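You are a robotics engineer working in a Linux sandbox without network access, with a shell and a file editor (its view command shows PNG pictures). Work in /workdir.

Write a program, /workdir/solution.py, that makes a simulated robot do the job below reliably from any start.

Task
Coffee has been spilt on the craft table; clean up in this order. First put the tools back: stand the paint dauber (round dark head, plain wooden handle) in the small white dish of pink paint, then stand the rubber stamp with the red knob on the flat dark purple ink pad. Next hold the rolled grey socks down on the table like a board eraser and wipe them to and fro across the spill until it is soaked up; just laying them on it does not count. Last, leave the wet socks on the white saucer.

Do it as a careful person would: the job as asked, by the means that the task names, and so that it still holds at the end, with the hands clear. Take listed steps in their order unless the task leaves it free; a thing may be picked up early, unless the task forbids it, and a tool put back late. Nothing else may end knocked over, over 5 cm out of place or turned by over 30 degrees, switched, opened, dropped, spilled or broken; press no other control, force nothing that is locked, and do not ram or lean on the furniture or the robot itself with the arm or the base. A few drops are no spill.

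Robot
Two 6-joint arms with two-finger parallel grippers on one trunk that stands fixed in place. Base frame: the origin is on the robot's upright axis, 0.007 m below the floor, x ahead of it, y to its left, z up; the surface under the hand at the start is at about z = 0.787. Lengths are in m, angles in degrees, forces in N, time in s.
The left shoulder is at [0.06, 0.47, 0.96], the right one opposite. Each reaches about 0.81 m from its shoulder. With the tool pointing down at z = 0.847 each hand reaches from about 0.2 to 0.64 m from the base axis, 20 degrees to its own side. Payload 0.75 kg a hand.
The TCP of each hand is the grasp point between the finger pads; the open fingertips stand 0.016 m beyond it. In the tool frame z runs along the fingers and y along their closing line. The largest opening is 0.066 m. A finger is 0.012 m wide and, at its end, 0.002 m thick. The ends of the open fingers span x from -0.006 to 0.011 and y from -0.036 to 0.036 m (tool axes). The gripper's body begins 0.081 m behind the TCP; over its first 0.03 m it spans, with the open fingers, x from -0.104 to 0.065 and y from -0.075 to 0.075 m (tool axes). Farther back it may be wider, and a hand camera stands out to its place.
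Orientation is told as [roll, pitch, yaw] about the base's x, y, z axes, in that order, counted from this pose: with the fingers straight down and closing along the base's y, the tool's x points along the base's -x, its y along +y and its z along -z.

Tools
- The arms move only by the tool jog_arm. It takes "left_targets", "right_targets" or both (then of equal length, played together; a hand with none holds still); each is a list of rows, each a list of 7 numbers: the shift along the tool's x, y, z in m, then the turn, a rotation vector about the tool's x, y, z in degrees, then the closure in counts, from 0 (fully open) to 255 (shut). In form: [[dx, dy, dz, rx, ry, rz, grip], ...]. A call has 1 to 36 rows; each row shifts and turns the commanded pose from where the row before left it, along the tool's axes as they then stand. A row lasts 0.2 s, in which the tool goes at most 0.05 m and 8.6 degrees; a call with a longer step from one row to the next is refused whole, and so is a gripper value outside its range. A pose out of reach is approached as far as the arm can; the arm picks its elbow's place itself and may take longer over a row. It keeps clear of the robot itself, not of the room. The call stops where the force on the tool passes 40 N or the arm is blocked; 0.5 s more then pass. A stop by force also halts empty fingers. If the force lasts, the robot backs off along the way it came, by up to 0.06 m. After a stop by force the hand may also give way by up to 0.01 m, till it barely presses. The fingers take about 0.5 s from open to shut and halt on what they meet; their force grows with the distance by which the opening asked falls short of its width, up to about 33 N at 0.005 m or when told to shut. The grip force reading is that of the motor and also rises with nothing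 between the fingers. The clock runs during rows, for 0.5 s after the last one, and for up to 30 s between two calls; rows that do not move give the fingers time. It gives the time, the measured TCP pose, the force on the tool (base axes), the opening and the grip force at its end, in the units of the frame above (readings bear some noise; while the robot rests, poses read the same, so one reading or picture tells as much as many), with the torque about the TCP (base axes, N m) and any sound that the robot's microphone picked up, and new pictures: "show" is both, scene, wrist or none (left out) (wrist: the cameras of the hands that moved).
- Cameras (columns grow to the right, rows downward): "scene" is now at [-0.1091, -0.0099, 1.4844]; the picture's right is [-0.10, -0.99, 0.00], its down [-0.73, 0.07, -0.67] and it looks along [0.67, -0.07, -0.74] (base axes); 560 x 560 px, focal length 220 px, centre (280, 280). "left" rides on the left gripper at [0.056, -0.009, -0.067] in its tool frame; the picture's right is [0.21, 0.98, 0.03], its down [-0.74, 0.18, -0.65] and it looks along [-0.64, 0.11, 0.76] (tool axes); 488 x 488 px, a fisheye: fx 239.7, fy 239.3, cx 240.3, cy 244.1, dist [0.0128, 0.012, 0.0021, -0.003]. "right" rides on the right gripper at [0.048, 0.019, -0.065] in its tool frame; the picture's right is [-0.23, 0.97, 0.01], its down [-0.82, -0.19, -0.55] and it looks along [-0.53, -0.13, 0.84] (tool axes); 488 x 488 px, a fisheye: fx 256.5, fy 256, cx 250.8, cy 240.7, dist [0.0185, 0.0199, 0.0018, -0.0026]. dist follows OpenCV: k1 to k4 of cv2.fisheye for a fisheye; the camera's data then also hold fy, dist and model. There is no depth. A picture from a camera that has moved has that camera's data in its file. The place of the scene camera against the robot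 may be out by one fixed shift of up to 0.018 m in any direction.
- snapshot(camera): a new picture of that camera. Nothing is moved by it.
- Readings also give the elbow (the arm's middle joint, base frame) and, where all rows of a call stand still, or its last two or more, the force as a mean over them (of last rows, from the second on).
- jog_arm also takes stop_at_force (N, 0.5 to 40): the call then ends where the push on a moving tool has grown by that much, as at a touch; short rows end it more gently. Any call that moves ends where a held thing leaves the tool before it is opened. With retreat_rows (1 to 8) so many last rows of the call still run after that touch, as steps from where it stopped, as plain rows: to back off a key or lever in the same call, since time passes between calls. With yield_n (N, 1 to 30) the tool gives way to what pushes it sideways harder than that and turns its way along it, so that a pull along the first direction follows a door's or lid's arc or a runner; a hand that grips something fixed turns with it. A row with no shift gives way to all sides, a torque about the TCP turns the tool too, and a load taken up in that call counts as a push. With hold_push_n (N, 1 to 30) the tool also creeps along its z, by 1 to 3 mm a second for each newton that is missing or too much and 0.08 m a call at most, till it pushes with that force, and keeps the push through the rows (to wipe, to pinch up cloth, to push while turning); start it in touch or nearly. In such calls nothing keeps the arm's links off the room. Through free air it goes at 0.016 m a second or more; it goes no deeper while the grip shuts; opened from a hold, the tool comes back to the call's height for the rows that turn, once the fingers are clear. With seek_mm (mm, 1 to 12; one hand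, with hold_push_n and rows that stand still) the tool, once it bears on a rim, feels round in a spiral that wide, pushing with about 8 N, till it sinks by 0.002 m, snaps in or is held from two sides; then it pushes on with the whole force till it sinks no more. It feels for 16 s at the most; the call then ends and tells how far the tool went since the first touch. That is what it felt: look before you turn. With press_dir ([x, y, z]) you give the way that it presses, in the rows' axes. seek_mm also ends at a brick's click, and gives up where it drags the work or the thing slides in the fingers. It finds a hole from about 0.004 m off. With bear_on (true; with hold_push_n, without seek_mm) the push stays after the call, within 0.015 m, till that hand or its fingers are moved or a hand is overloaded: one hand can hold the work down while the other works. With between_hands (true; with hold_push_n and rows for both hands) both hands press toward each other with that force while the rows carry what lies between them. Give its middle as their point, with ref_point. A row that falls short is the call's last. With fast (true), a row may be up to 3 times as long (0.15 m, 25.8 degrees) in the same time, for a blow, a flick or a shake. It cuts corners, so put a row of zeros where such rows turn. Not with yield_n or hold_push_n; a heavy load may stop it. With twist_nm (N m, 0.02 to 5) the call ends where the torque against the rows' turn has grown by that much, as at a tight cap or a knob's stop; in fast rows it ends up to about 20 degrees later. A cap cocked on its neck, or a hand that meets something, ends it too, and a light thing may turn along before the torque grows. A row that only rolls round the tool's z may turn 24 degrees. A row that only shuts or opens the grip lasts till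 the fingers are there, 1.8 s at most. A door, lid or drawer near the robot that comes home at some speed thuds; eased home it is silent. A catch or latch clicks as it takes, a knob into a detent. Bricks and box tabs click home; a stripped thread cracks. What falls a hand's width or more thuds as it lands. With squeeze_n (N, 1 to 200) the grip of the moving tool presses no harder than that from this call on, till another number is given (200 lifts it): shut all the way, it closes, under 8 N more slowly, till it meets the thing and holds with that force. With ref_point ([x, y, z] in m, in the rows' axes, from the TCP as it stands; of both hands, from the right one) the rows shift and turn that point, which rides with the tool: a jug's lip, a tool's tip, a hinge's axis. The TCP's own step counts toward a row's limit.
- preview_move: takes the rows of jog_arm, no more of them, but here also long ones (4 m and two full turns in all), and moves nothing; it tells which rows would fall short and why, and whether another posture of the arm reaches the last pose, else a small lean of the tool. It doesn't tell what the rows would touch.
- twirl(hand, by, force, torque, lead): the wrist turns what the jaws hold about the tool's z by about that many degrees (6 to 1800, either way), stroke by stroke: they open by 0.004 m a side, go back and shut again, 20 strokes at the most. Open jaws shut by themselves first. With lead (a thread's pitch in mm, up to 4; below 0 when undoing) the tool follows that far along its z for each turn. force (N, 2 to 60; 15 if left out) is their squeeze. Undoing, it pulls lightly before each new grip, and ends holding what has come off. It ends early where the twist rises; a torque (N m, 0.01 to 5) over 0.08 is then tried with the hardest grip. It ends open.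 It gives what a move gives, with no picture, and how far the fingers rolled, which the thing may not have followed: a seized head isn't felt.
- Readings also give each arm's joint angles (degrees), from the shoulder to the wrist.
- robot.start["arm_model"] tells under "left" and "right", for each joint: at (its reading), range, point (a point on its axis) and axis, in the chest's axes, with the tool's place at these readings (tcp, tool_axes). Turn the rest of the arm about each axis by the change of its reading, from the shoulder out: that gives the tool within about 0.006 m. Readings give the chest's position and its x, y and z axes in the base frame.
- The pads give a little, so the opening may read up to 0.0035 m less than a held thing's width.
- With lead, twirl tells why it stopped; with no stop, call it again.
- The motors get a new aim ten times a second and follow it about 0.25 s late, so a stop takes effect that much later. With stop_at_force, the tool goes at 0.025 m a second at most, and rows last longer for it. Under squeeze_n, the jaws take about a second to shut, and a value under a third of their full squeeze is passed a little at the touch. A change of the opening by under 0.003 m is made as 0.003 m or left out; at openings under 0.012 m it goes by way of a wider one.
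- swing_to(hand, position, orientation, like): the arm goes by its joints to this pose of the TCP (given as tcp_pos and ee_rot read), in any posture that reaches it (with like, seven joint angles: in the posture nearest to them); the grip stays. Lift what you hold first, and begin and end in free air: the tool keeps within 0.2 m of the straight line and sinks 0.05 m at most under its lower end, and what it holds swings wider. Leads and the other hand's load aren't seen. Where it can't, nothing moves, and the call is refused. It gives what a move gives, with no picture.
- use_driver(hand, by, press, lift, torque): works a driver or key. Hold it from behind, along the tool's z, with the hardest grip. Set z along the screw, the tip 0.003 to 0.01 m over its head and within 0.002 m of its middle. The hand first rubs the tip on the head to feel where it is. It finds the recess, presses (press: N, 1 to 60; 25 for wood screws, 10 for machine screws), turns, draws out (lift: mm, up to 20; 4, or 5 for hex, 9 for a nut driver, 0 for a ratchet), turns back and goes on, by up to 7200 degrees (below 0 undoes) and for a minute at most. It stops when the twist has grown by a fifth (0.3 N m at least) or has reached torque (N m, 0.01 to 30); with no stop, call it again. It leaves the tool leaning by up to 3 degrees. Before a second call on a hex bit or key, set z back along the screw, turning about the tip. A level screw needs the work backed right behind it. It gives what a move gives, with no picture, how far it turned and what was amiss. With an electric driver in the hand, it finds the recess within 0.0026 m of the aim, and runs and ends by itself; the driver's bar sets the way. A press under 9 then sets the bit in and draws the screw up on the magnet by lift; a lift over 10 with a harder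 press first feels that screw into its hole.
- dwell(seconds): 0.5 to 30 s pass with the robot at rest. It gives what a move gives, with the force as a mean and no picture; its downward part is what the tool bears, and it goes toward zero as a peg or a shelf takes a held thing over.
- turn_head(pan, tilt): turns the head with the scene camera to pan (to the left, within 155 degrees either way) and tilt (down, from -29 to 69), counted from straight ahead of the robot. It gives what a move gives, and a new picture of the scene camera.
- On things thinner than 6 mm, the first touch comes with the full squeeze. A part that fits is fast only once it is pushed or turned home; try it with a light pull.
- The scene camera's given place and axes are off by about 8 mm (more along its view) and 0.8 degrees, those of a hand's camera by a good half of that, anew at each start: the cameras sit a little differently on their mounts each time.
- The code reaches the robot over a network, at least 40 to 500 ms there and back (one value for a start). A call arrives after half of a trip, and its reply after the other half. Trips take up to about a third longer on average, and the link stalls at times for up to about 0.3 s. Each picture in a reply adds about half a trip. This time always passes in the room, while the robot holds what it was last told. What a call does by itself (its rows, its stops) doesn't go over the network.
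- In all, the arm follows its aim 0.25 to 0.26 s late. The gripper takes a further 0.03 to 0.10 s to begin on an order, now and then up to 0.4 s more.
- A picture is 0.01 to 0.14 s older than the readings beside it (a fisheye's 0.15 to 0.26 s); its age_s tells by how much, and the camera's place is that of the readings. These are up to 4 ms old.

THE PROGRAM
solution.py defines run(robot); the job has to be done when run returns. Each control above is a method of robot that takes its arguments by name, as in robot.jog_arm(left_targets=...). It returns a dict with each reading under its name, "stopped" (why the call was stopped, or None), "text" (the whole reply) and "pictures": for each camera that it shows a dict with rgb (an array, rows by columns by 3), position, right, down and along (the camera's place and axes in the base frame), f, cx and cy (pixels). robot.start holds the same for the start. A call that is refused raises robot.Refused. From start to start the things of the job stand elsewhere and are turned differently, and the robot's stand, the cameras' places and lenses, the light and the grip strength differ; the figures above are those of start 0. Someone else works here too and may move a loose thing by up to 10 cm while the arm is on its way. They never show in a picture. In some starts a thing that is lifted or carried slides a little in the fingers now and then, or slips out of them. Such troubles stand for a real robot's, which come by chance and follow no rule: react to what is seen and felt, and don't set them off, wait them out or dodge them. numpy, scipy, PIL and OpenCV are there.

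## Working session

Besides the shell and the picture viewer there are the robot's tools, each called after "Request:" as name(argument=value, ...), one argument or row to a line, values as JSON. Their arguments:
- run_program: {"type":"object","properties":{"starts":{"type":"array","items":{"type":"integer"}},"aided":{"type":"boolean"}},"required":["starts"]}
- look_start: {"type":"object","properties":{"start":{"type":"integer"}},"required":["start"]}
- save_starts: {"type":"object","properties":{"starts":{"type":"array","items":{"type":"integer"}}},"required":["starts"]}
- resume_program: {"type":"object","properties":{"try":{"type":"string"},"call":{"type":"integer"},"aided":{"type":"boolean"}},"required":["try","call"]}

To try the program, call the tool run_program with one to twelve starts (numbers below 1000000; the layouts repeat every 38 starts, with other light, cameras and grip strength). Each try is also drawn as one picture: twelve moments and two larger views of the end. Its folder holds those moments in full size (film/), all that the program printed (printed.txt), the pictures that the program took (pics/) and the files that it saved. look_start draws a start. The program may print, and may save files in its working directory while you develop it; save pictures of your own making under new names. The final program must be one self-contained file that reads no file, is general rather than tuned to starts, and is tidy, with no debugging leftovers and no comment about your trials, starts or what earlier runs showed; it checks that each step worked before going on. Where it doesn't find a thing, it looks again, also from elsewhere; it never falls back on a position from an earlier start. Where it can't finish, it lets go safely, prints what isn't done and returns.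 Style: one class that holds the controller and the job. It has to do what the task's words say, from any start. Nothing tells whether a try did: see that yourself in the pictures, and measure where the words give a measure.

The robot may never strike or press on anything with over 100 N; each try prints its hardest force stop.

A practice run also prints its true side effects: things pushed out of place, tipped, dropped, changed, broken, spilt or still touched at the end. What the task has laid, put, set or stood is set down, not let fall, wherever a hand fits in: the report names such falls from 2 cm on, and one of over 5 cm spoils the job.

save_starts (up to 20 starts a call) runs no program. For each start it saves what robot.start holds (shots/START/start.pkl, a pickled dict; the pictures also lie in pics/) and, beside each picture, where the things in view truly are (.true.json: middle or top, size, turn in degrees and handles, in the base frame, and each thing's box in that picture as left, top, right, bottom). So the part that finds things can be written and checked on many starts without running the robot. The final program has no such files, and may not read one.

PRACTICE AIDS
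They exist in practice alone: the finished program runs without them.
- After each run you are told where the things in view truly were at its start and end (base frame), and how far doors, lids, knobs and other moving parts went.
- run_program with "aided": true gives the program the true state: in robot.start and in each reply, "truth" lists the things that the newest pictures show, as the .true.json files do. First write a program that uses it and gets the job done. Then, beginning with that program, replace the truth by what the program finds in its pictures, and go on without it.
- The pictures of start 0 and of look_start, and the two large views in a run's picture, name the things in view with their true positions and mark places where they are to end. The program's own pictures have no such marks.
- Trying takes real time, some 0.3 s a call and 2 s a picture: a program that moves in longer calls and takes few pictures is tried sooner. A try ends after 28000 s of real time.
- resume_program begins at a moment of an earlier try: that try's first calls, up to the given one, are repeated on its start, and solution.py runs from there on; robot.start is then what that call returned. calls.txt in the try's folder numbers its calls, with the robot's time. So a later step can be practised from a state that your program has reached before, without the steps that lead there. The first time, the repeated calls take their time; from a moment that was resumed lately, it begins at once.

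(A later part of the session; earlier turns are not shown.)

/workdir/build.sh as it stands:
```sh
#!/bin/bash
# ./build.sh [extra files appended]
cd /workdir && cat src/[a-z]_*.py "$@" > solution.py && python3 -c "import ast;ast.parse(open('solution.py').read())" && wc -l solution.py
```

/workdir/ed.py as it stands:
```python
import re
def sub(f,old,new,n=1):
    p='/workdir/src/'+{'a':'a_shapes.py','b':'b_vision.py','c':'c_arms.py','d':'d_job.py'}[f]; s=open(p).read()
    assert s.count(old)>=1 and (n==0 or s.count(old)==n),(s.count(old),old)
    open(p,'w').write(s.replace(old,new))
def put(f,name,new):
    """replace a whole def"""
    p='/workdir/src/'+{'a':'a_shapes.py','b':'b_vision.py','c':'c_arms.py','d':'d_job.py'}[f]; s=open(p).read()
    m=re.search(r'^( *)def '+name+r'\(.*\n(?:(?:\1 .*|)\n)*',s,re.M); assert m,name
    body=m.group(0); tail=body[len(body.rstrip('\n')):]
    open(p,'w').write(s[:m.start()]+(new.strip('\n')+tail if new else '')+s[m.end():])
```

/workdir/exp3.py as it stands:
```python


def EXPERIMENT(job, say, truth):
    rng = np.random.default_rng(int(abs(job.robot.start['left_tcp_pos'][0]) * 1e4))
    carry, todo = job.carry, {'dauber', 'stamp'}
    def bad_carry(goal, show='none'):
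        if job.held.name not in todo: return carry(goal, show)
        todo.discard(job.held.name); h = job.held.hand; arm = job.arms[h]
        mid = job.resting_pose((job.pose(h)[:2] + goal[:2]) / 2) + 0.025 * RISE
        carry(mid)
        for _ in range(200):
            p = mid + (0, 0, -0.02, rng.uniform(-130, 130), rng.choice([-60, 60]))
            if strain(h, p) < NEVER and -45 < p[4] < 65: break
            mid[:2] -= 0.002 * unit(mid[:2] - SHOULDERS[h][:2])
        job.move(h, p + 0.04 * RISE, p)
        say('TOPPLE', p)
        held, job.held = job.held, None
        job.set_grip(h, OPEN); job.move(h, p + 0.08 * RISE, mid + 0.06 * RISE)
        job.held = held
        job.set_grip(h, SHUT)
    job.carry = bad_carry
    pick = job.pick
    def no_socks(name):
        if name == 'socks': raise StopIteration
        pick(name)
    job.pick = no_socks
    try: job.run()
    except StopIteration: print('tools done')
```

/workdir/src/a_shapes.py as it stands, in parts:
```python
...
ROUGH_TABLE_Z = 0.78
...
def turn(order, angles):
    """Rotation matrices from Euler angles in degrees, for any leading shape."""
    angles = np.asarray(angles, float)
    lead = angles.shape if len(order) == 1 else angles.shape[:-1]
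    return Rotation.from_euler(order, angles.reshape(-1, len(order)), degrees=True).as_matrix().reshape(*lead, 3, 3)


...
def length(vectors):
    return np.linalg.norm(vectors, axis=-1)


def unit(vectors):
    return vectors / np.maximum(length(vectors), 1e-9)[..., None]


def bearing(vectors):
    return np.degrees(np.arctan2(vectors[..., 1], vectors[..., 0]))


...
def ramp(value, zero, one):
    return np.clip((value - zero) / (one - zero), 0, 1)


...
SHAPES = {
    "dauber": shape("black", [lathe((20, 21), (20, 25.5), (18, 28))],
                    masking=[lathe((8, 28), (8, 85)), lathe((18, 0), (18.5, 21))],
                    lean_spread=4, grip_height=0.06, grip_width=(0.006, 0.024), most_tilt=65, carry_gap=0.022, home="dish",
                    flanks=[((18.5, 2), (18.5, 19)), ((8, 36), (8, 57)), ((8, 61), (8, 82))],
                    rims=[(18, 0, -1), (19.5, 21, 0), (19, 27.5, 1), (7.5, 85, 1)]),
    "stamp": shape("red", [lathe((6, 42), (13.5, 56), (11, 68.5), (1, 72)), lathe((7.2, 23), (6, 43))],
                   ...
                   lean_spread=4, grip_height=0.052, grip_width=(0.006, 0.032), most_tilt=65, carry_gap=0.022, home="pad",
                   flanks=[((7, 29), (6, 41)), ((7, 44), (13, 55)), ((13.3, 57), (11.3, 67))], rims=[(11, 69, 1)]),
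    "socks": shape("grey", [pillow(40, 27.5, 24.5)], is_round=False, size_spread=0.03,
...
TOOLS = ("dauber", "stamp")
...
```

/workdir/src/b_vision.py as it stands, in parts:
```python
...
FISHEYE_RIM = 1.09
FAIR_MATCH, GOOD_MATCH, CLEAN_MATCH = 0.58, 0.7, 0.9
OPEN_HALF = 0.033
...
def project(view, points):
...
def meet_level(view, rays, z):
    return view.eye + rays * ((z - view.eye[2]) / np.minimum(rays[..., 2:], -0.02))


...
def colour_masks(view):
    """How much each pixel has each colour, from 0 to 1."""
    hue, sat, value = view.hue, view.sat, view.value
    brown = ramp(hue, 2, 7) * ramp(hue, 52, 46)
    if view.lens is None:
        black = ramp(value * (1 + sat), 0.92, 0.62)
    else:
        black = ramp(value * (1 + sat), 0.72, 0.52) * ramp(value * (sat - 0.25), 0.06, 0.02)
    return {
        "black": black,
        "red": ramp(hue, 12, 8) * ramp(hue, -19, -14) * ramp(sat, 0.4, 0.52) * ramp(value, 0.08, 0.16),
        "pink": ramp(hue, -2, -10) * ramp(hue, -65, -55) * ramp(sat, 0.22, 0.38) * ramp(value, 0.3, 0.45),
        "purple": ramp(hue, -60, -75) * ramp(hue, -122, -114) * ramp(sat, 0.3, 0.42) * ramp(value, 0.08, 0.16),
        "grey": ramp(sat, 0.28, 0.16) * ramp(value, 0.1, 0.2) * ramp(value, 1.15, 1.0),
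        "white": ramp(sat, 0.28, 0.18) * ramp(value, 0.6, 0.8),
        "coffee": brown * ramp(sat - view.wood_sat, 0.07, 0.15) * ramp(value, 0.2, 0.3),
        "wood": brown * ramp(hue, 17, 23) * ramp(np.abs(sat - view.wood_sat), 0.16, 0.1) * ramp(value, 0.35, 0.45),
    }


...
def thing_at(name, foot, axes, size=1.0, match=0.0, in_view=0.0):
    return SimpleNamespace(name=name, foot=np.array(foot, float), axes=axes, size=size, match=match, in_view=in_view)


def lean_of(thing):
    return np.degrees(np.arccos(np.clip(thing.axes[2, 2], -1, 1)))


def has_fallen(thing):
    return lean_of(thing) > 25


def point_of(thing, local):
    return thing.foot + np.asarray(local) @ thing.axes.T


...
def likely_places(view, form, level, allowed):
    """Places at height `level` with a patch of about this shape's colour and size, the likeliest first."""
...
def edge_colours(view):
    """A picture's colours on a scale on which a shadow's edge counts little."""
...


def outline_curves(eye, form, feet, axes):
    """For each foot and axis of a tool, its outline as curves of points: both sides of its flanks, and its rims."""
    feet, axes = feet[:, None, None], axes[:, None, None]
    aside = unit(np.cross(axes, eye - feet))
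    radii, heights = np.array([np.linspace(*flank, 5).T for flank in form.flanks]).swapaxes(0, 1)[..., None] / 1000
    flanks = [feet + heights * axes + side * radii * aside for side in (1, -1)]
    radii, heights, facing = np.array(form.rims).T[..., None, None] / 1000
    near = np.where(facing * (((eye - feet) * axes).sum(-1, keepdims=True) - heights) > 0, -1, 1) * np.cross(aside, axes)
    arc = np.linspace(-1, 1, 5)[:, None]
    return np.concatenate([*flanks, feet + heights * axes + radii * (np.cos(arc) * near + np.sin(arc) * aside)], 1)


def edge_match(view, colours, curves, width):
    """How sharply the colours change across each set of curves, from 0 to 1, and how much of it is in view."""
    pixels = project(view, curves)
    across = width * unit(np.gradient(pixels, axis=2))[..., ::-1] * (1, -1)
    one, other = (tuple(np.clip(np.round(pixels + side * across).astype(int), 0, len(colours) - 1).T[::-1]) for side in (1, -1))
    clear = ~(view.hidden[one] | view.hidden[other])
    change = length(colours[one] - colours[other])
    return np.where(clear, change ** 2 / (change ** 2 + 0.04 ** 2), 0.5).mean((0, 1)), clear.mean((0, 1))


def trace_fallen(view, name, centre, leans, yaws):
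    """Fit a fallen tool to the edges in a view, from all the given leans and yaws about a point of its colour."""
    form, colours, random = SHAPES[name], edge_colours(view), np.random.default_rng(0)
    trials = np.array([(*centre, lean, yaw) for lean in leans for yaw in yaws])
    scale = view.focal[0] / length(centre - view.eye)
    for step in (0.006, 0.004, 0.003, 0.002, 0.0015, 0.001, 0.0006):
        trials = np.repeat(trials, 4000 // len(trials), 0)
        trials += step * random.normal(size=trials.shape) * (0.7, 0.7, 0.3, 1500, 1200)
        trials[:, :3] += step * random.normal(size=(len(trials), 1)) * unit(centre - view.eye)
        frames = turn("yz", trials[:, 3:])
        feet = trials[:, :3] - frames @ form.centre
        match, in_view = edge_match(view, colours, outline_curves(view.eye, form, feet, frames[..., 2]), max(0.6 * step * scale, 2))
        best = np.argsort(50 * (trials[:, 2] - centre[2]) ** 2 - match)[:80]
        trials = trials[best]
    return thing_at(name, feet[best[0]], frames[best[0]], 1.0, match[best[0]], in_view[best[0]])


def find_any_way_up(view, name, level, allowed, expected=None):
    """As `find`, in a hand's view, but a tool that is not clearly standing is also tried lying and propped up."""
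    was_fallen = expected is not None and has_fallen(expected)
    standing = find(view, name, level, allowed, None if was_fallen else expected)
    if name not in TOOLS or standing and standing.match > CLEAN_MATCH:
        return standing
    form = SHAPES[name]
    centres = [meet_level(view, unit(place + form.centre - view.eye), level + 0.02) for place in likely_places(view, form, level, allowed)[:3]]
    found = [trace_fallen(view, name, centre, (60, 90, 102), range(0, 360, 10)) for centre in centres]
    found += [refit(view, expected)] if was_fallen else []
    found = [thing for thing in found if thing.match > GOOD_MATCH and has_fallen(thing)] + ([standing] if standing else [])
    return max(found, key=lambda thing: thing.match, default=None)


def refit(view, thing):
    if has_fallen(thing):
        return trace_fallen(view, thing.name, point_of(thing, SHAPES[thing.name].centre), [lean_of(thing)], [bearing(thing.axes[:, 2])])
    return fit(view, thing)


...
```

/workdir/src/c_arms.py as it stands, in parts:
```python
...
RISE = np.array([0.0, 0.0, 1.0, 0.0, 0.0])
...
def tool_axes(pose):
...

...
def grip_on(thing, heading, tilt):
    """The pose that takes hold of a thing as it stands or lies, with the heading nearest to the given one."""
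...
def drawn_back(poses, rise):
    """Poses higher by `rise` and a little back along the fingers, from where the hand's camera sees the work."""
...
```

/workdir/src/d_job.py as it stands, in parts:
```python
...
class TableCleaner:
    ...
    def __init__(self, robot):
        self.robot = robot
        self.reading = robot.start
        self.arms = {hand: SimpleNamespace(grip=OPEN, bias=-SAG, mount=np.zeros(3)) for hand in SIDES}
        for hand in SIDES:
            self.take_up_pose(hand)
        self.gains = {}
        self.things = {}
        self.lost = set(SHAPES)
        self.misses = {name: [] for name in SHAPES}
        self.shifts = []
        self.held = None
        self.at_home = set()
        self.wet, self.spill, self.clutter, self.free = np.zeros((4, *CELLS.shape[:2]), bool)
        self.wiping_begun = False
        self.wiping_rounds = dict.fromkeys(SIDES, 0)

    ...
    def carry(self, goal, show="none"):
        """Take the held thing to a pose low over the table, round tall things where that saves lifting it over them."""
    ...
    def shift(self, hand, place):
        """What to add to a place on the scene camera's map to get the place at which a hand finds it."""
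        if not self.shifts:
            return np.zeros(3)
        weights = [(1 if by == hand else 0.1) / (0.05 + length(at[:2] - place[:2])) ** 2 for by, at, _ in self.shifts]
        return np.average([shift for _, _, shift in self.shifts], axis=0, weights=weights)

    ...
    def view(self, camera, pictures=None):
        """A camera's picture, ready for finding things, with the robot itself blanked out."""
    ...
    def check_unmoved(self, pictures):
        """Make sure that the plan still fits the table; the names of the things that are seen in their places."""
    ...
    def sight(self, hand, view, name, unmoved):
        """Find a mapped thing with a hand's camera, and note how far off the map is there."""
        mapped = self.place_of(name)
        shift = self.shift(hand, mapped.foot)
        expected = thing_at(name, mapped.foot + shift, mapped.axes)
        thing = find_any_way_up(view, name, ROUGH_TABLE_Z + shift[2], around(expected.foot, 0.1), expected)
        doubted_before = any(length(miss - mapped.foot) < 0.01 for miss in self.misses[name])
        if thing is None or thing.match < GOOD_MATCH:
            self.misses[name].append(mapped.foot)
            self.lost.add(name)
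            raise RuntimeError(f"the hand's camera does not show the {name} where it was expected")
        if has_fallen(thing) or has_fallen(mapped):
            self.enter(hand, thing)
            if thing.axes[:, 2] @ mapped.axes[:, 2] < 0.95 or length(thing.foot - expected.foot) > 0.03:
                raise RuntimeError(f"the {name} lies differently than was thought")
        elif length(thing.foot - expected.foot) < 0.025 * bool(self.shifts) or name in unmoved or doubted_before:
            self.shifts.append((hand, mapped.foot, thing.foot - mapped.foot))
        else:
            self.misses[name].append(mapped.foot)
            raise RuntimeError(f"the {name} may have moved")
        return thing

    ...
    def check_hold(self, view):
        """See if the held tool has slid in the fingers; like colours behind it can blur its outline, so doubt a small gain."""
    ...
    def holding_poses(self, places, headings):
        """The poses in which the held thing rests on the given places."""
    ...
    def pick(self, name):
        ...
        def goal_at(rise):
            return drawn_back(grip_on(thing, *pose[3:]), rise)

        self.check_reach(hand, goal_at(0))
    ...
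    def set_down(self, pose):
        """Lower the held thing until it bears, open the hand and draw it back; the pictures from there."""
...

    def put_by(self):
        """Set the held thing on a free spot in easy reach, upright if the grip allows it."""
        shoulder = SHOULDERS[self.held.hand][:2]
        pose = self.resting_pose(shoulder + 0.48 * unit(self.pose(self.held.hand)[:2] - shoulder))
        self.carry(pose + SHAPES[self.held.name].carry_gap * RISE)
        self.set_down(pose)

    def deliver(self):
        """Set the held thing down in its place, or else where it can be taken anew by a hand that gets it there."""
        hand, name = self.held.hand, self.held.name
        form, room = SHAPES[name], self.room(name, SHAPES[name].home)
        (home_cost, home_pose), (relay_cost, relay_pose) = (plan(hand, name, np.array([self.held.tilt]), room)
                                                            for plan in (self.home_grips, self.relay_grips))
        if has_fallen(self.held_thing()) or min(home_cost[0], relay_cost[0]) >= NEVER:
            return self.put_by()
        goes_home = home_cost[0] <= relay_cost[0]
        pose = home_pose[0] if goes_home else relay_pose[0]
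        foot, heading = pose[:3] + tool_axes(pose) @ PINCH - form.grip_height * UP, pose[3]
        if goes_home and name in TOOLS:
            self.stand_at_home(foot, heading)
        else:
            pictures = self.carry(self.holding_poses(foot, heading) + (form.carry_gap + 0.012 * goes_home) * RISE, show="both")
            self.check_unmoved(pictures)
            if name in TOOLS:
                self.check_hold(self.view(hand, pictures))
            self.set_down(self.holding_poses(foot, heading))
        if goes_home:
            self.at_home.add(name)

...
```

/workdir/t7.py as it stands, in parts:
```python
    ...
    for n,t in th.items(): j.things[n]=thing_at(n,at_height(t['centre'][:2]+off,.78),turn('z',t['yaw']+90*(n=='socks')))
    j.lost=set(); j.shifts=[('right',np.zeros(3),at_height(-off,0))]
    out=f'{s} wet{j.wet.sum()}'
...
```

View /workdir/v/a.png

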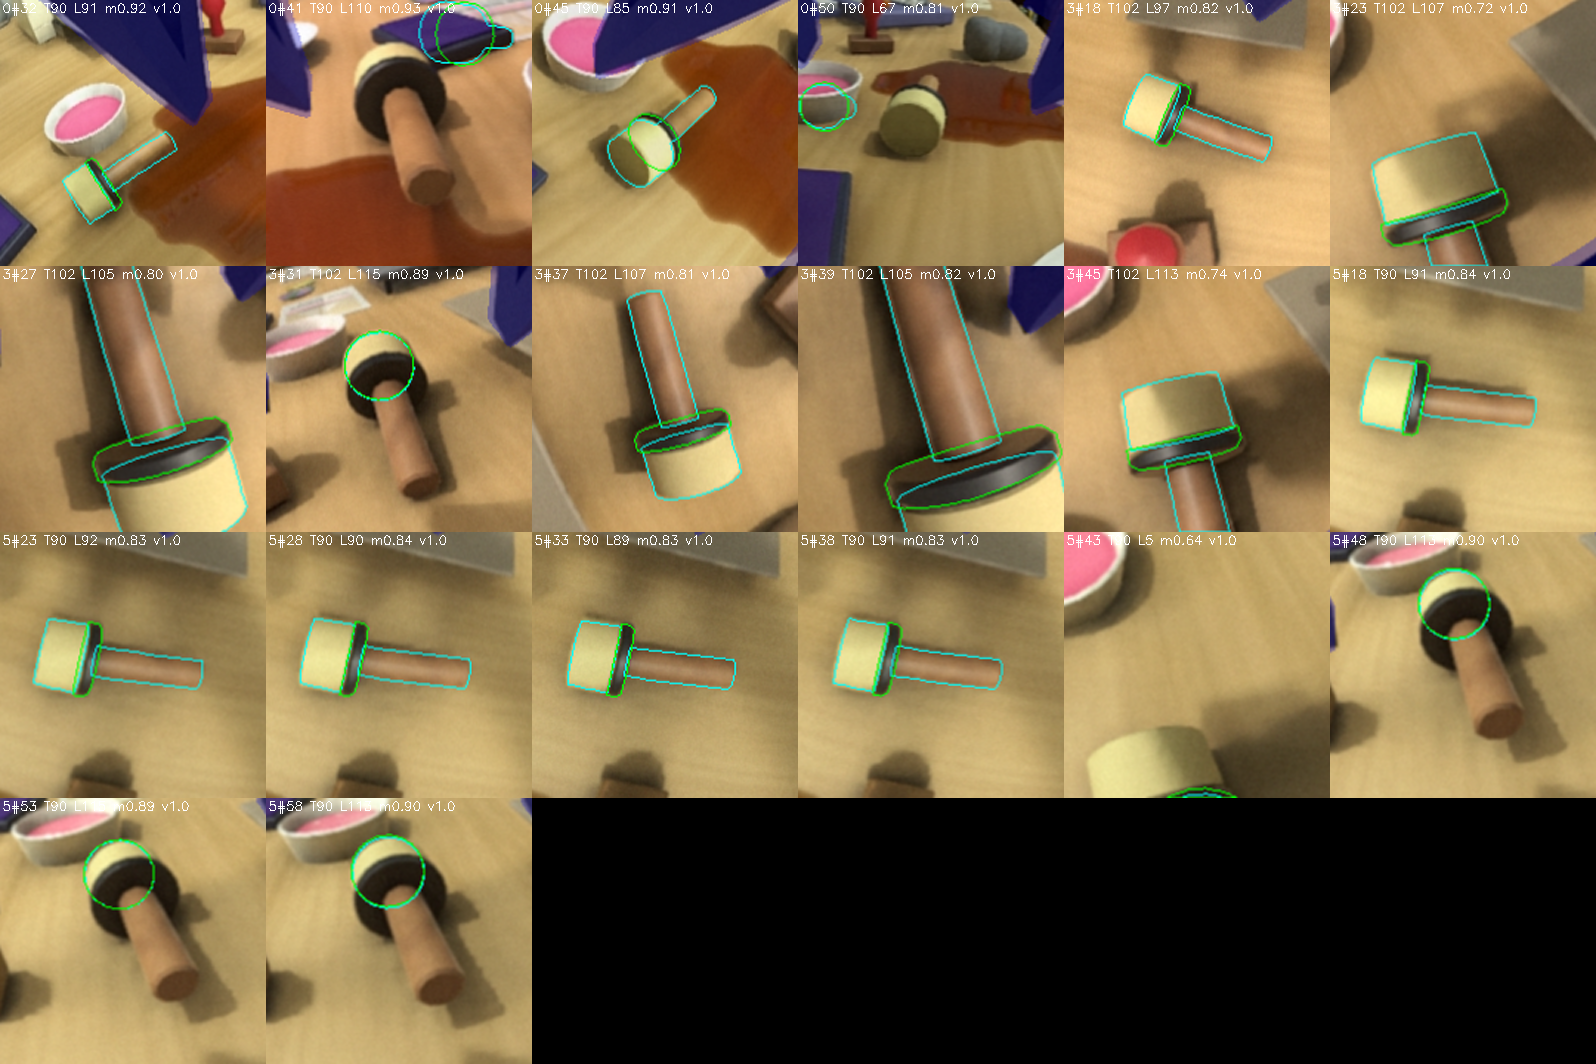

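```bash
cd /workdir && python3 - <<'E'
from ed import *
sub('a','''rims=[(18, 0, -1), (19.5, 21, 0), (19, 27.5, 1), (7.5, 85, 1)]),''','''rims=[(18, 0, -1), (19.5, 21, 0), (19, 27.5, 1), (7.5, 85, 1)],
                    bands={"dark": [(19.5, 24.5, 0)], "tan": [(18, 15, 0), (7, 50, 0), (7, 64, 0), (7, 78, 0)]}),''')
sub('a','''rims=[(11, 69, 1)]),''','''rims=[(11, 69, 1)],
                   bands={"red": [(5, 36, 0), (9, 50, 0), (11, 58, 0), (9, 65, 0)]}),''')
sub('b','''        "black": black,
''','''        "black": black,
        "dark": ramp(value * (0.6 + sat), 0.55, 0.4),
        "tan": ramp(hue, -50, -40) * ramp(hue, 65, 55) * ramp(sat, 0.2, 0.28) * ramp(sat, 0.8, 0.72) * ramp(value, 0.3, 0.42),
''')
put('b','outline_curves','''
def flank_curves(eye, flanks, feet, axes):
    """Points along both sides of a round tool, for each foot and axis; a flank joins two (radius, height) pairs in mm."""
    radii, heights = np.array([np.linspace(*flank, 5).T for flank in flanks]).swapaxes(0, 1)[..., None] / 1000
    aside = unit(np.cross(axes, eye - feet))
    return np.hstack([feet + heights * axes + side * radii * aside for side in (1, -1)])


def rim_curves(eye, rims, feet, axes):
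    """Points on the near arcs of rims (radius, height, facing), or on the far arc of an end that faces the eye."""
    radii, heights, facing = np.array(rims).T[..., None, None] / 1000
    aside = unit(np.cross(axes, eye - feet))
    faces_eye = facing * (((eye - feet) * axes).sum(-1, keepdims=True) - heights) > 0
    arc = np.linspace(-1, 1, 5)[:, None] + np.pi * faces_eye
    return feet + heights * axes + radii * (np.cos(arc) * np.cross(aside, axes) + np.sin(arc) * aside)
''')
put('b','edge_match','''
def edge_match(view, colours, form, feet, axes, width):
    """From 0 to 1 for each foot and axis: how well a tool's outline lies on edges and its bands have their colours."""
    def index(pixels):
        return tuple(np.clip(np.round(pixels).astype(int), 0, len(colours) - 1).T[::-1])

    pose = feet[:, None, None], axes[:, None, None]
    pixels = project(view, np.hstack([flank_curves(view.eye, form.flanks, *pose), rim_curves(view.eye, form.rims, *pose)]))
    across = width * unit(np.gradient(pixels, axis=2))[..., ::-1] * (1, -1)
    one, other = index(pixels + across), index(pixels - across)
    clear, change = ~(view.hidden[one] | view.hidden[other]), length(colours[one] - colours[other])
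    match = np.where(clear, change ** 2 / (change ** 2 + 0.035 ** 2), 0.55).mean((0, 1))
    for colour, bands in form.bands.items():
        on_band = index(project(view, rim_curves(view.eye, bands, *pose)))
        match *= 0.4 + 0.6 * np.where(view.hidden[on_band], 0.7, view.masks[colour][on_band]).mean((0, 1))
    return match * ramp((unit(feet - view.eye) * axes).sum(-1), 1.1, 0.88), clear.mean((0, 1))
''')
sub('b','''edge_match(view, colours, outline_curves(view.eye, form, feet, frames[..., 2]), max(0.6 * step * scale, 2))''','''edge_match(view, colours, form, feet, frames[..., 2], 1.6 + 0.6 * step * scale)''')
E
python3 t13.py 'slice(1,None,2)' >/dev/null; cp v/a.png v/b.png;  python3 t13.py 'slice(0,None,1)' | awk '{printf "%s | ", $0; if (NR%2==0) print ""}'
```

```text
0#32 T90 L92 m0.93 v1.0 yaw -89 -179.0 [-16.  21. -12.] 1.2 | 0#39 T90 L89 m0.93 v1.0 yaw -92 -179.0 [-16.  20. -12.] 1.1 | 
0#41 T90 L102 m0.77 v1.0 yaw -90 -179.0 [  5.  49. -13.] 1.1 | 0#44 T90 L85 m0.73 v0.6 yaw -87 -179.0 [  4. -11.  -9.] 1.1 | 
0#45 T90 L85 m0.87 v1.0 yaw -84 -179.0 [ 1. -6.  1.] 1.2 | 0#47 T90 L105 m0.87 v1.0 yaw -85 -179.0 [  1.  25. -10.] 1.2 | 
0#50 T90 None | 0#53 T90 L93 m0.89 v1.0 yaw -85 -179.0 [ 13.  28. -13.] 1.2 | 
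3#18 T102 L99 m0.85 v1.0 yaw -97 -56.0 [ 9. -1. -6.] 1.7 | 3#20 T102 L25 m0.59 v1.0 yaw 77 -56.0 [ 10. 106. -12.] 0.6 | 
3#23 T102 L125 m0.71 v1.0 yaw -98 -56.0 [  4.  15. -30.] 1.7 | 3#26 T102 L107 m0.85 v1.0 yaw -100 -56.0 [-3. -0. -8.] 0.6 | 
3#27 T102 L106 m0.86 v1.0 yaw -99 -56.0 [-4.  0. -5.] 1.2 | 3#28 T102 L105 m0.85 v1.0 yaw -99 -56.0 [-5.  2. -6.] 1.2 | 
3#31 T102 None | 3#34 T102 L121 m0.75 v1.0 yaw -103 -56.0 [  1.   9. -14.] 1.7 | 
3#37 T102 L106 m0.85 v1.0 yaw -100 -56.0 [-4. -1. -8.] 0.6 | 3#38 T102 L105 m0.86 v1.0 yaw -99 -56.0 [-4.  1. -5.] 1.3 | 
3#39 T102 L105 m0.87 v1.0 yaw -99 -56.0 [-5.  2. -6.] 1.2 | 3#42 T102 L34 m0.65 v1.0 yaw 82 -56.0 [ 16.  92. -18.] 1.2 | 
3#45 T102 L116 m0.78 v1.0 yaw -102 -56.0 [  1.   6. -11.] 1.7 | 3#48 T102 L107 m0.85 v1.0 yaw -99 -56.0 [ 1.  4. -9.] 1.2 | 
5#18 T90 L91 m0.87 v1.0 yaw -90 4.0 [ 1.  6. -3.] 0.6 | 5#20 T90 L25 m0.69 v1.0 yaw 82 4.0 [129.  -8.  -8.] 1.1 | 
5#23 T90 L90 m0.86 v1.0 yaw -90 4.0 [ 1.  5. -6.] 0.6 | 5#25 T90 L20 m0.65 v1.0 yaw 82 4.0 [140.   5. -22.] 1.1 | 
5#28 T90 L90 m0.87 v1.0 yaw -90 4.0 [ 1.  5. -5.] 1.2 | 5#30 T90 L25 m0.66 v1.0 yaw 79 4.0 [126.  -9.  -7.] 1.2 | 
5#33 T90 L90 m0.87 v1.0 yaw -90 4.0 [ 1.  5. -7.] 0.6 | 5#35 T90 L108 m0.80 v1.0 yaw -86 4.0 [  7.  24. -12.] 1.1 | 
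5#38 T90 L90 m0.87 v1.0 yaw -90 4.0 [ 1.  5. -5.] 0.6 | 5#40 T90 L21 m0.63 v1.0 yaw 84 4.0 [136.  -2. -18.] 1.1 | 
5#43 T90 L5 m0.64 v1.0 yaw -110 4.0 [ 5. 13. -1.] 1.2 | 5#46 T90 L91 m0.87 v1.0 yaw -90 4.0 [ 2.  6. -4.] 0.6 | 
5#48 T90 L24 m0.66 v1.0 yaw 76 4.0 [121. -17.   1.] 1.2 | 5#51 T90 L90 m0.86 v1.0 yaw -91 4.0 [ 0.  5. -5.] 0.6 | 
5#53 T90 None | 5#56 T90 L90 m0.87 v1.0 yaw -90 4.0 [ 1.  5. -5.] 0.6 | 
5#58 T90 L22 m0.67 v1.0 yaw 80 4.0 [125. -11.  -5.] 1.2 | 
```

View /workdir/v/b.png

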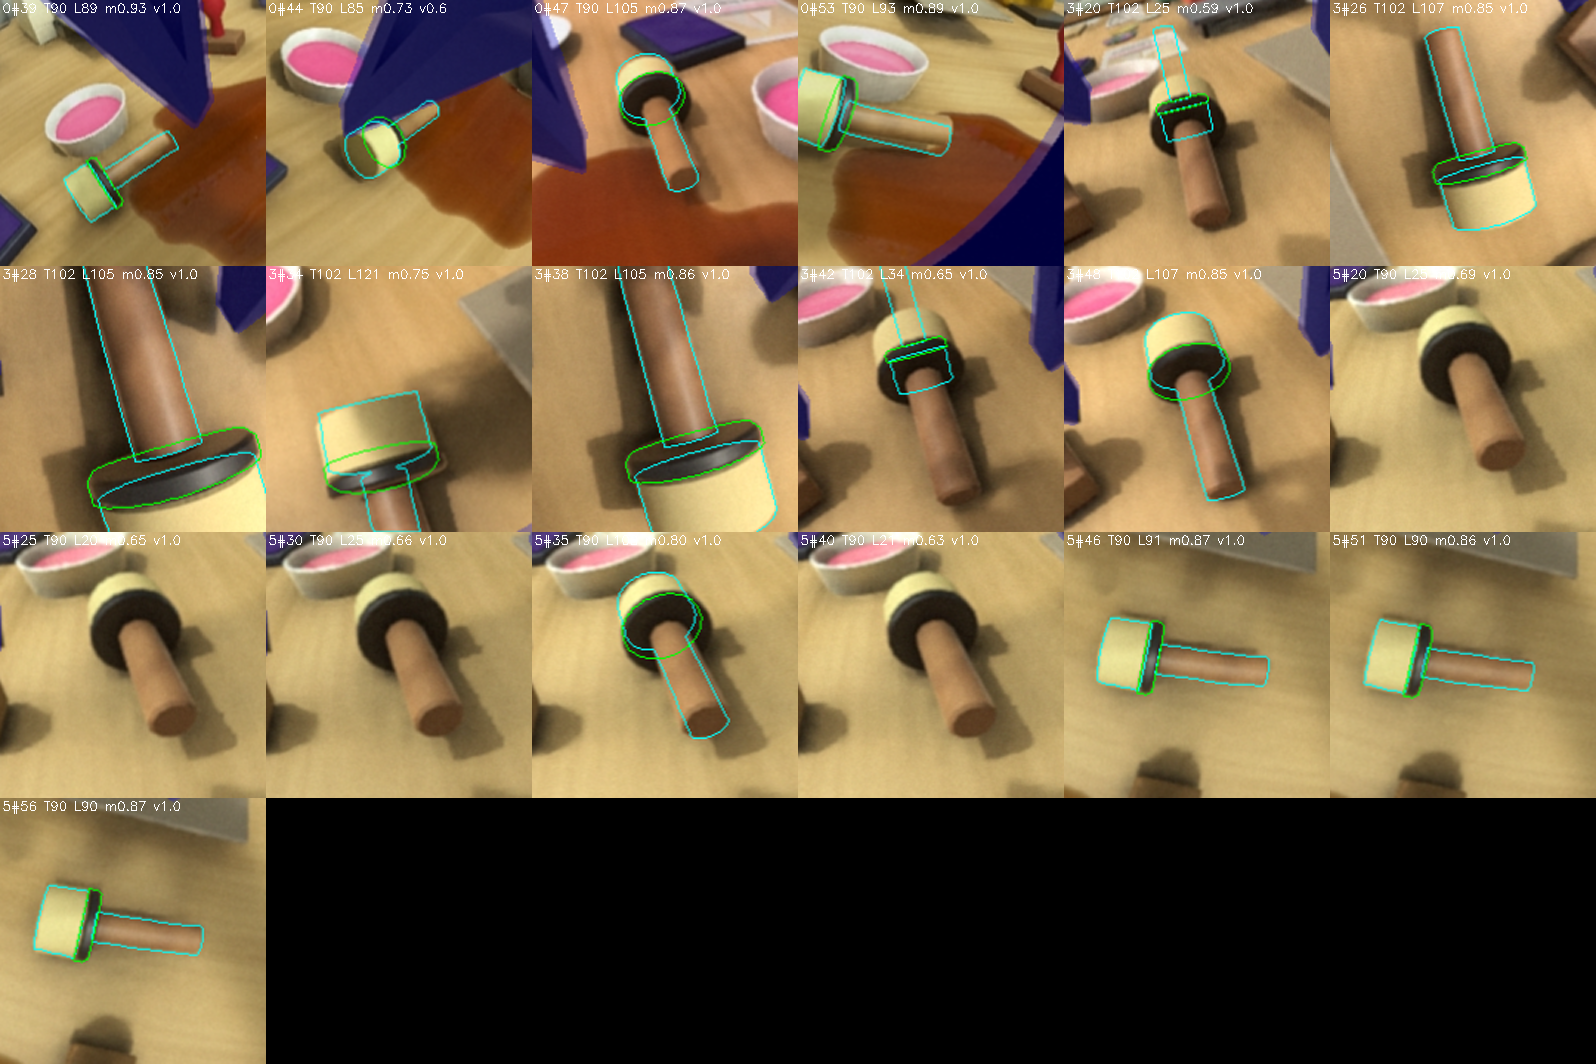

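```bash
cd /workdir && python3 - <<'E'
from ed import *
put('b','trace_fallen','''
def trace_fallen(view, name, guess, spread):
    """Fit a fallen tool to the edges in a view by evolving trials about a guess: its centre, its lean and its yaw."""
    form, colours, random = SHAPES[name], edge_colours(view), np.random.default_rng(0)
    trials = guess + spread * random.uniform(-1, 1, (12000, 5))
    for blur in np.geomspace(0.005, 0.0004, 16):
        frames = turn("yz", trials[:, 3:])
        feet = trials[:, :3] - frames @ form.centre
        width = 1.6 + 0.6 * blur * view.focal[0] / length(guess[:3] - view.eye)
        match, in_view = edge_match(view, colours, form, feet, frames[..., 2], width)
        order = np.argsort(100 * (trials[:, 2] - guess[2]) ** 2 + ramp(trials[:, 3], 105, 200) - match)
        base, one, other = trials[order[random.integers(0, 50, (3, 1000))]]
        trials = base + random.uniform(0, 1, (1000, 1)) ** 2 * (one - other)
        trials += blur * random.normal(size=trials.shape) * (0.4, 0.4, 0.3, 700, 700)
    best = order[0]
    return thing_at(name, feet[best], frames[best], 1.0, match[best], in_view[best])
''')
sub('b','''    centres = [meet_level(view, unit(place + form.centre - view.eye), level + 0.02) for place in likely_places(view, form, level, allowed)[:3]]
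    found = [trace_fallen(view, name, centre, (60, 90, 102), range(0, 360, 10)) for centre in centres]
''','''    places = likely_places(view, form, level + 0.027 - form.centre[2], allowed)[:3]
    found = [trace_fallen(view, name, np.r_[place[:2], level + 0.022, 80, 0], (0.025, 0.025, 0.008, 28, 180)) for place in places]
''')
sub('b','''        return trace_fallen(view, thing.name, point_of(thing, SHAPES[thing.name].centre), [lean_of(thing)], [bearing(thing.axes[:, 2])])
''','''        guess = np.r_[point_of(thing, SHAPES[thing.name].centre), lean_of(thing), bearing(thing.axes[:, 2])]
        return trace_fallen(view, thing.name, guess, (0.015, 0.015, 0.01, 10, 15))
''')
E
python3 t13.py 'slice(0,None,1)' | awk '{printf "%s %s %s %s %s %s%s%s%s | ", $1,$2,$3,$4,$7,$9,$10,$11,$12; if (NR%3==0) print ""}'
```

```text
0#32 T90 L93 m0.93 -87 [-17.21.-11.]0.7 | 0#39 T90 L88 m0.93 -92 [-18.20.-9.]1.2 | 0#41 T90 L97 m0.84 -89 [4.10.-0.] | 
0#44 T90 L86 m0.75 -86 [3.-7.-6.] | 0#45 T90 L85 m0.89 -85 [-0.-4.5.]0.8 | 0#47 T90 L104 m0.88 -86 [1.20.-7.] | 
0#50 T90 L66 m0.70 123 [107.23.7.]1.2 | 0#53 T90 L92 m0.88 -85 [12.28.-12.] | 3#18 T102 L99 m0.84 -100 [7.-1.-6.] | 
3#20 T102 L104 m0.87 -100 [-3.8.-13.] | 3#23 T102 None    | 3#26 T102 L102 m0.84 -100 [-3.-1.-7.]0.6 | 
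3#27 T102 L105 m0.84 -99 [-4.1.-6.]1.2 | 3#28 T102 L105 m0.84 -99 [-5.2.-6.]1.2 | 3#31 T102 L101 m0.89 -100 [-2.4.-9.]0.6 | 
3#34 T102 None    | 3#37 T102 L103 m0.84 -100 [-4.-1.-7.]0.6 | 3#38 T102 L105 m0.85 -99 [-4.1.-6.]1.2 | 
3#39 T102 L105 m0.86 -99 [-5.2.-5.]1.2 | 3#42 T102 L103 m0.88 -99 [0.3.-7.] | 3#45 T102 L105 m0.73 -102 [1.3.-5.] | 
3#48 T102 L104 m0.85 -100 [1.2.-7.] | 5#18 T90 L90 m0.87 -90 [1.6.-3.] | 5#20 T90 L97 m0.88 -90 [6.12.-3.] | 
5#23 T90 L91 m0.86 -90 [1.5.-4.] | 5#25 T90 L97 m0.89 -89 [6.11.-3.] | 5#28 T90 L93 m0.87 -89 [1.5.-4.] | 
5#30 T90 L94 m0.89 -90 [6.8.-1.] | 5#33 T90 L90 m0.86 -90 [1.5.-6.] | 5#35 T90 L98 m0.89 -89 [6.11.-3.] | 
5#38 T90 L90 m0.86 -90 [1.5.-5.] | 5#40 T90 L96 m0.89 -89 [6.9.-2.] | 5#43 T90 L5 m0.64 -110 [5.13.-1.] | 
5#46 T90 L90 m0.87 -90 [2.6.-4.] | 5#48 T90 L97 m0.88 -90 [6.10.-2.] | 5#51 T90 L90 m0.86 -91 [0.5.-5.] | 
5#53 T90 L95 m0.89 -90 [6.8.-1.] | 5#56 T90 L91 m0.87 -90 [1.5.-5.] | 5#58 T90 L95 m0.89 -90 [6.9.-2.] | 
```

```bash
cd /workdir && grep -n "sight = \|TOPPLE" runs/006_start3/trace.txt | head -4 | cut -c1-150; grep -B9 -A2 "!! 29" runs/006_start3/trace.txt | cut -c1-150; head -22 runs/006_start0/trace.txt | tail -12 | cut -c1-150
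```

```text
15:  #4 sight = <dauber [ 0.46  -0.054  0.784] m0.92 v1.00 lean 5 yaw 17 err [ 5. -2.  3.] truetilt 0>
19:  #5 sight = <dauber [ 0.457 -0.052  0.784] m0.94 v1.00 lean 6 yaw 8 err [ 2. -0.  3.] truetilt 0>
29:  TOPPLE [  0.576  -0.168   0.847 -95.597 -34.816]
68:  #26 sight = <dauber [ 0.57  -0.152  0.793] m0.83 v1.00 lean 111 yaw 86 err [ 4. 47. 27.] truetilt 102>
  wet 1145 of 1137
 #3 t7.7 > pick dauber
  #4 r to [ 0.533 -0.17   0.94  32.376  8.   ] miss [ 0.2 -0.6 -2. ] play [1. 1. 1.] bias [-0.1  -0.45  0.23] F9 op 0.0661
  #4 scene dau:there0.93 sta:hidden soc:there0.94 dis:there0.98 pad:there0.98 sau:there0.99
  #4 sight = <dauber [ 0.63  -0.056  0.786] m0.94 v0.69 lean 3 yaw -19 err [-4. 11. -1.] truetilt 0>
  #4 plan_pick = (right [ 0.634 -0.053  0.843 47.369 45.   ])
  #5 r to [ 0.603 -0.086  0.923 47.369 45.   ] miss [-0.4 -0.2 -1.7] play [-1.  1.  1.] bias [-0.06 -0.44 -0.05] F8 op 0.0661
  #5 scene dau:hidden sta:hidden soc:there0.93 dis:there0.98 pad:there0.97 sau:there0.99
  #5 sight = <dauber [ 0.641 -0.07   0.791] m0.96 v1.00 lean 2 yaw 4 err [ 7. -3.  4.] truetilt 0>
  #6 r to [ 0.628 -0.08   0.888 47.369 45.   ] miss [0.3 1.4 0.4] play [-1.  1. -1.] bias [-0.06 -0.45 -0.28] F7 op 0.0661
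  #6 sight_again = <dauber [ 0.64  -0.071  0.791] m0.94 v1.00 lean 2 yaw -11 err [ 6. -4.  4.] truetilt 0>
  #7 r to [ 0.643 -0.064  0.848 47.369 45.   ] miss [ 0.8 -1.7 -1.3] play [ 1.  1. -1.] bias [-0.14 -0.6   0.06] F29 op 0.0661
```

```bash
cd /workdir && sed -n 64,76p runs/006_start3/trace.txt | cut -c1-140
```

```text
 #25 t101.6 > pick dauber
  #25 plan_pick = (right [  0.565  -0.221   0.783 -98.525 -30.   ])
  #26 r to [  0.56   -0.253   0.863 -98.525 -30.   ] miss [-2.7 -0.4 -3.9] play [1. 1. 1.] bias [-0.05 -0.62  0.34] F6 op 0.066
  #26 scene dau:hidden sta:hidden soc:there0.87 dis:there0.99 pad:there0.97 sau:there1.00
  #26 sight = <dauber [ 0.57  -0.152  0.793] m0.83 v1.00 lean 111 yaw 86 err [ 4. 47. 27.] truetilt 102>
  #27 r to [  0.557  -0.232   0.813 -98.907 -30.   ] miss [ 1.9  0.8 -0.8] play [ 1.  1. -1.] bias [-0.08 -0.51 -0.44] F16 op 0.066
  #27 sight_again = <dauber [ 0.568 -0.15   0.795] m0.79 v1.00 lean 112 yaw 76 err [ 2. 49. 29.] truetilt 102>
   !! 28 jog_arm stopped in row 7 (right hand): the force on the tool passed its limit at 40 N (the readings are from after the stop); the c
   xx follow RuntimeError('stopped in row 7 (right hand): the force on the tool passed its limit at 40 N (the readings are from after the st
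  xx pick RuntimeError('stopped in row 7 (right hand): the force on the tool passed its limit at 40 N (the readings are from after the stop)
 #28 t116.6 > survey
  #29 r to [ 0.33 -0.47  1.05  0.    0.  ] miss [-6.4  0.3  4.3] play [-1. -1.  1.] bias [-0.1  -0.83  0.04] F12 op 0.066
  #30 scene dau:hidden sta:hidden soc:there0.88 dis:there0.99 pad:there0.97 sau:there1.00
```

```bash
cd /workdir && python3 - <<'E'
from ed import *
sub('d','self.shifts = []','self.shifts = {}')
sub('d','for by, at, _ in self.shifts]','for (by, _), (at, _) in self.shifts.items()]')
sub('d','[shift for _, _, shift in self.shifts]','[shift for _, shift in self.shifts.values()]')
sub('d','self.shifts.append((hand, mapped.foot, thing.foot - mapped.foot))','self.shifts[hand, name] = mapped.foot, thing.foot - mapped.foot')
sub('d','''            return drawn_back(grip_on(thing, *pose[3:]), rise)
''','''            goal = grip_on(thing, *pose[3:])
            goal[2] = max(goal[2], ROUGH_TABLE_Z + self.shift(hand, goal)[2] + 0.003)
            return drawn_back(goal, rise)
''')
sub('b','''    found = [thing for thing in found if thing.match > GOOD_MATCH and has_fallen(thing)] + ([standing] if standing else [])
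    return max(found, key=lambda thing: thing.match, default=None)''','''    found = [thing for thing in found if has_fallen(thing)] + ([standing] if standing and lean_of(standing) < 18 else [])
    return max((thing for thing in found if thing.match > SURE_MATCH), key=lambda thing: thing.match, default=None)''')
sub('b','FAIR_MATCH, GOOD_MATCH, CLEAN_MATCH = 0.58, 0.7, 0.9','FAIR_MATCH, GOOD_MATCH, SURE_MATCH, CLEAN_MATCH = 0.58, 0.7, 0.77, 0.9')
sub('d','''        self.carry(pose + SHAPES[self.held.name].carry_gap * RISE)
        self.set_down(pose)
''','''        self.put_at(pose[:3] + tool_axes(pose) @ self.held.sole, pose[3])
''')
sub('d','''    def put_by(self):''','''    def put_at(self, place, heading):
        hand, name = self.held.hand, self.held.name
        pictures = self.carry(self.holding_poses(place, heading) + SHAPES[name].carry_gap * RISE, show="both")
        self.check_unmoved(pictures)
        if name in TOOLS and self.held.stands:
            self.check_hold(self.view(hand, pictures))
        self.set_down(self.holding_poses(place, heading))

    def put_by(self):''')
sub('d','''            pictures = self.carry(self.holding_poses(foot, heading) + (form.carry_gap + 0.012 * goes_home) * RISE, show="both")
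            self.check_unmoved(pictures)
            if name in TOOLS:
                self.check_hold(self.view(hand, pictures))
            self.set_down(self.holding_poses(foot, heading))
''','''            self.put_at(foot, heading)
''')
E
sed -i "s/j.shifts=\[('right',np.zeros(3),at_height(-off,0))\]/j.shifts={('right','x'):(np.zeros(3),at_height(-off,0))}/" t7.py
./build.sh debug_tail.py exp3.py
```

```text
1423 solution.py
```

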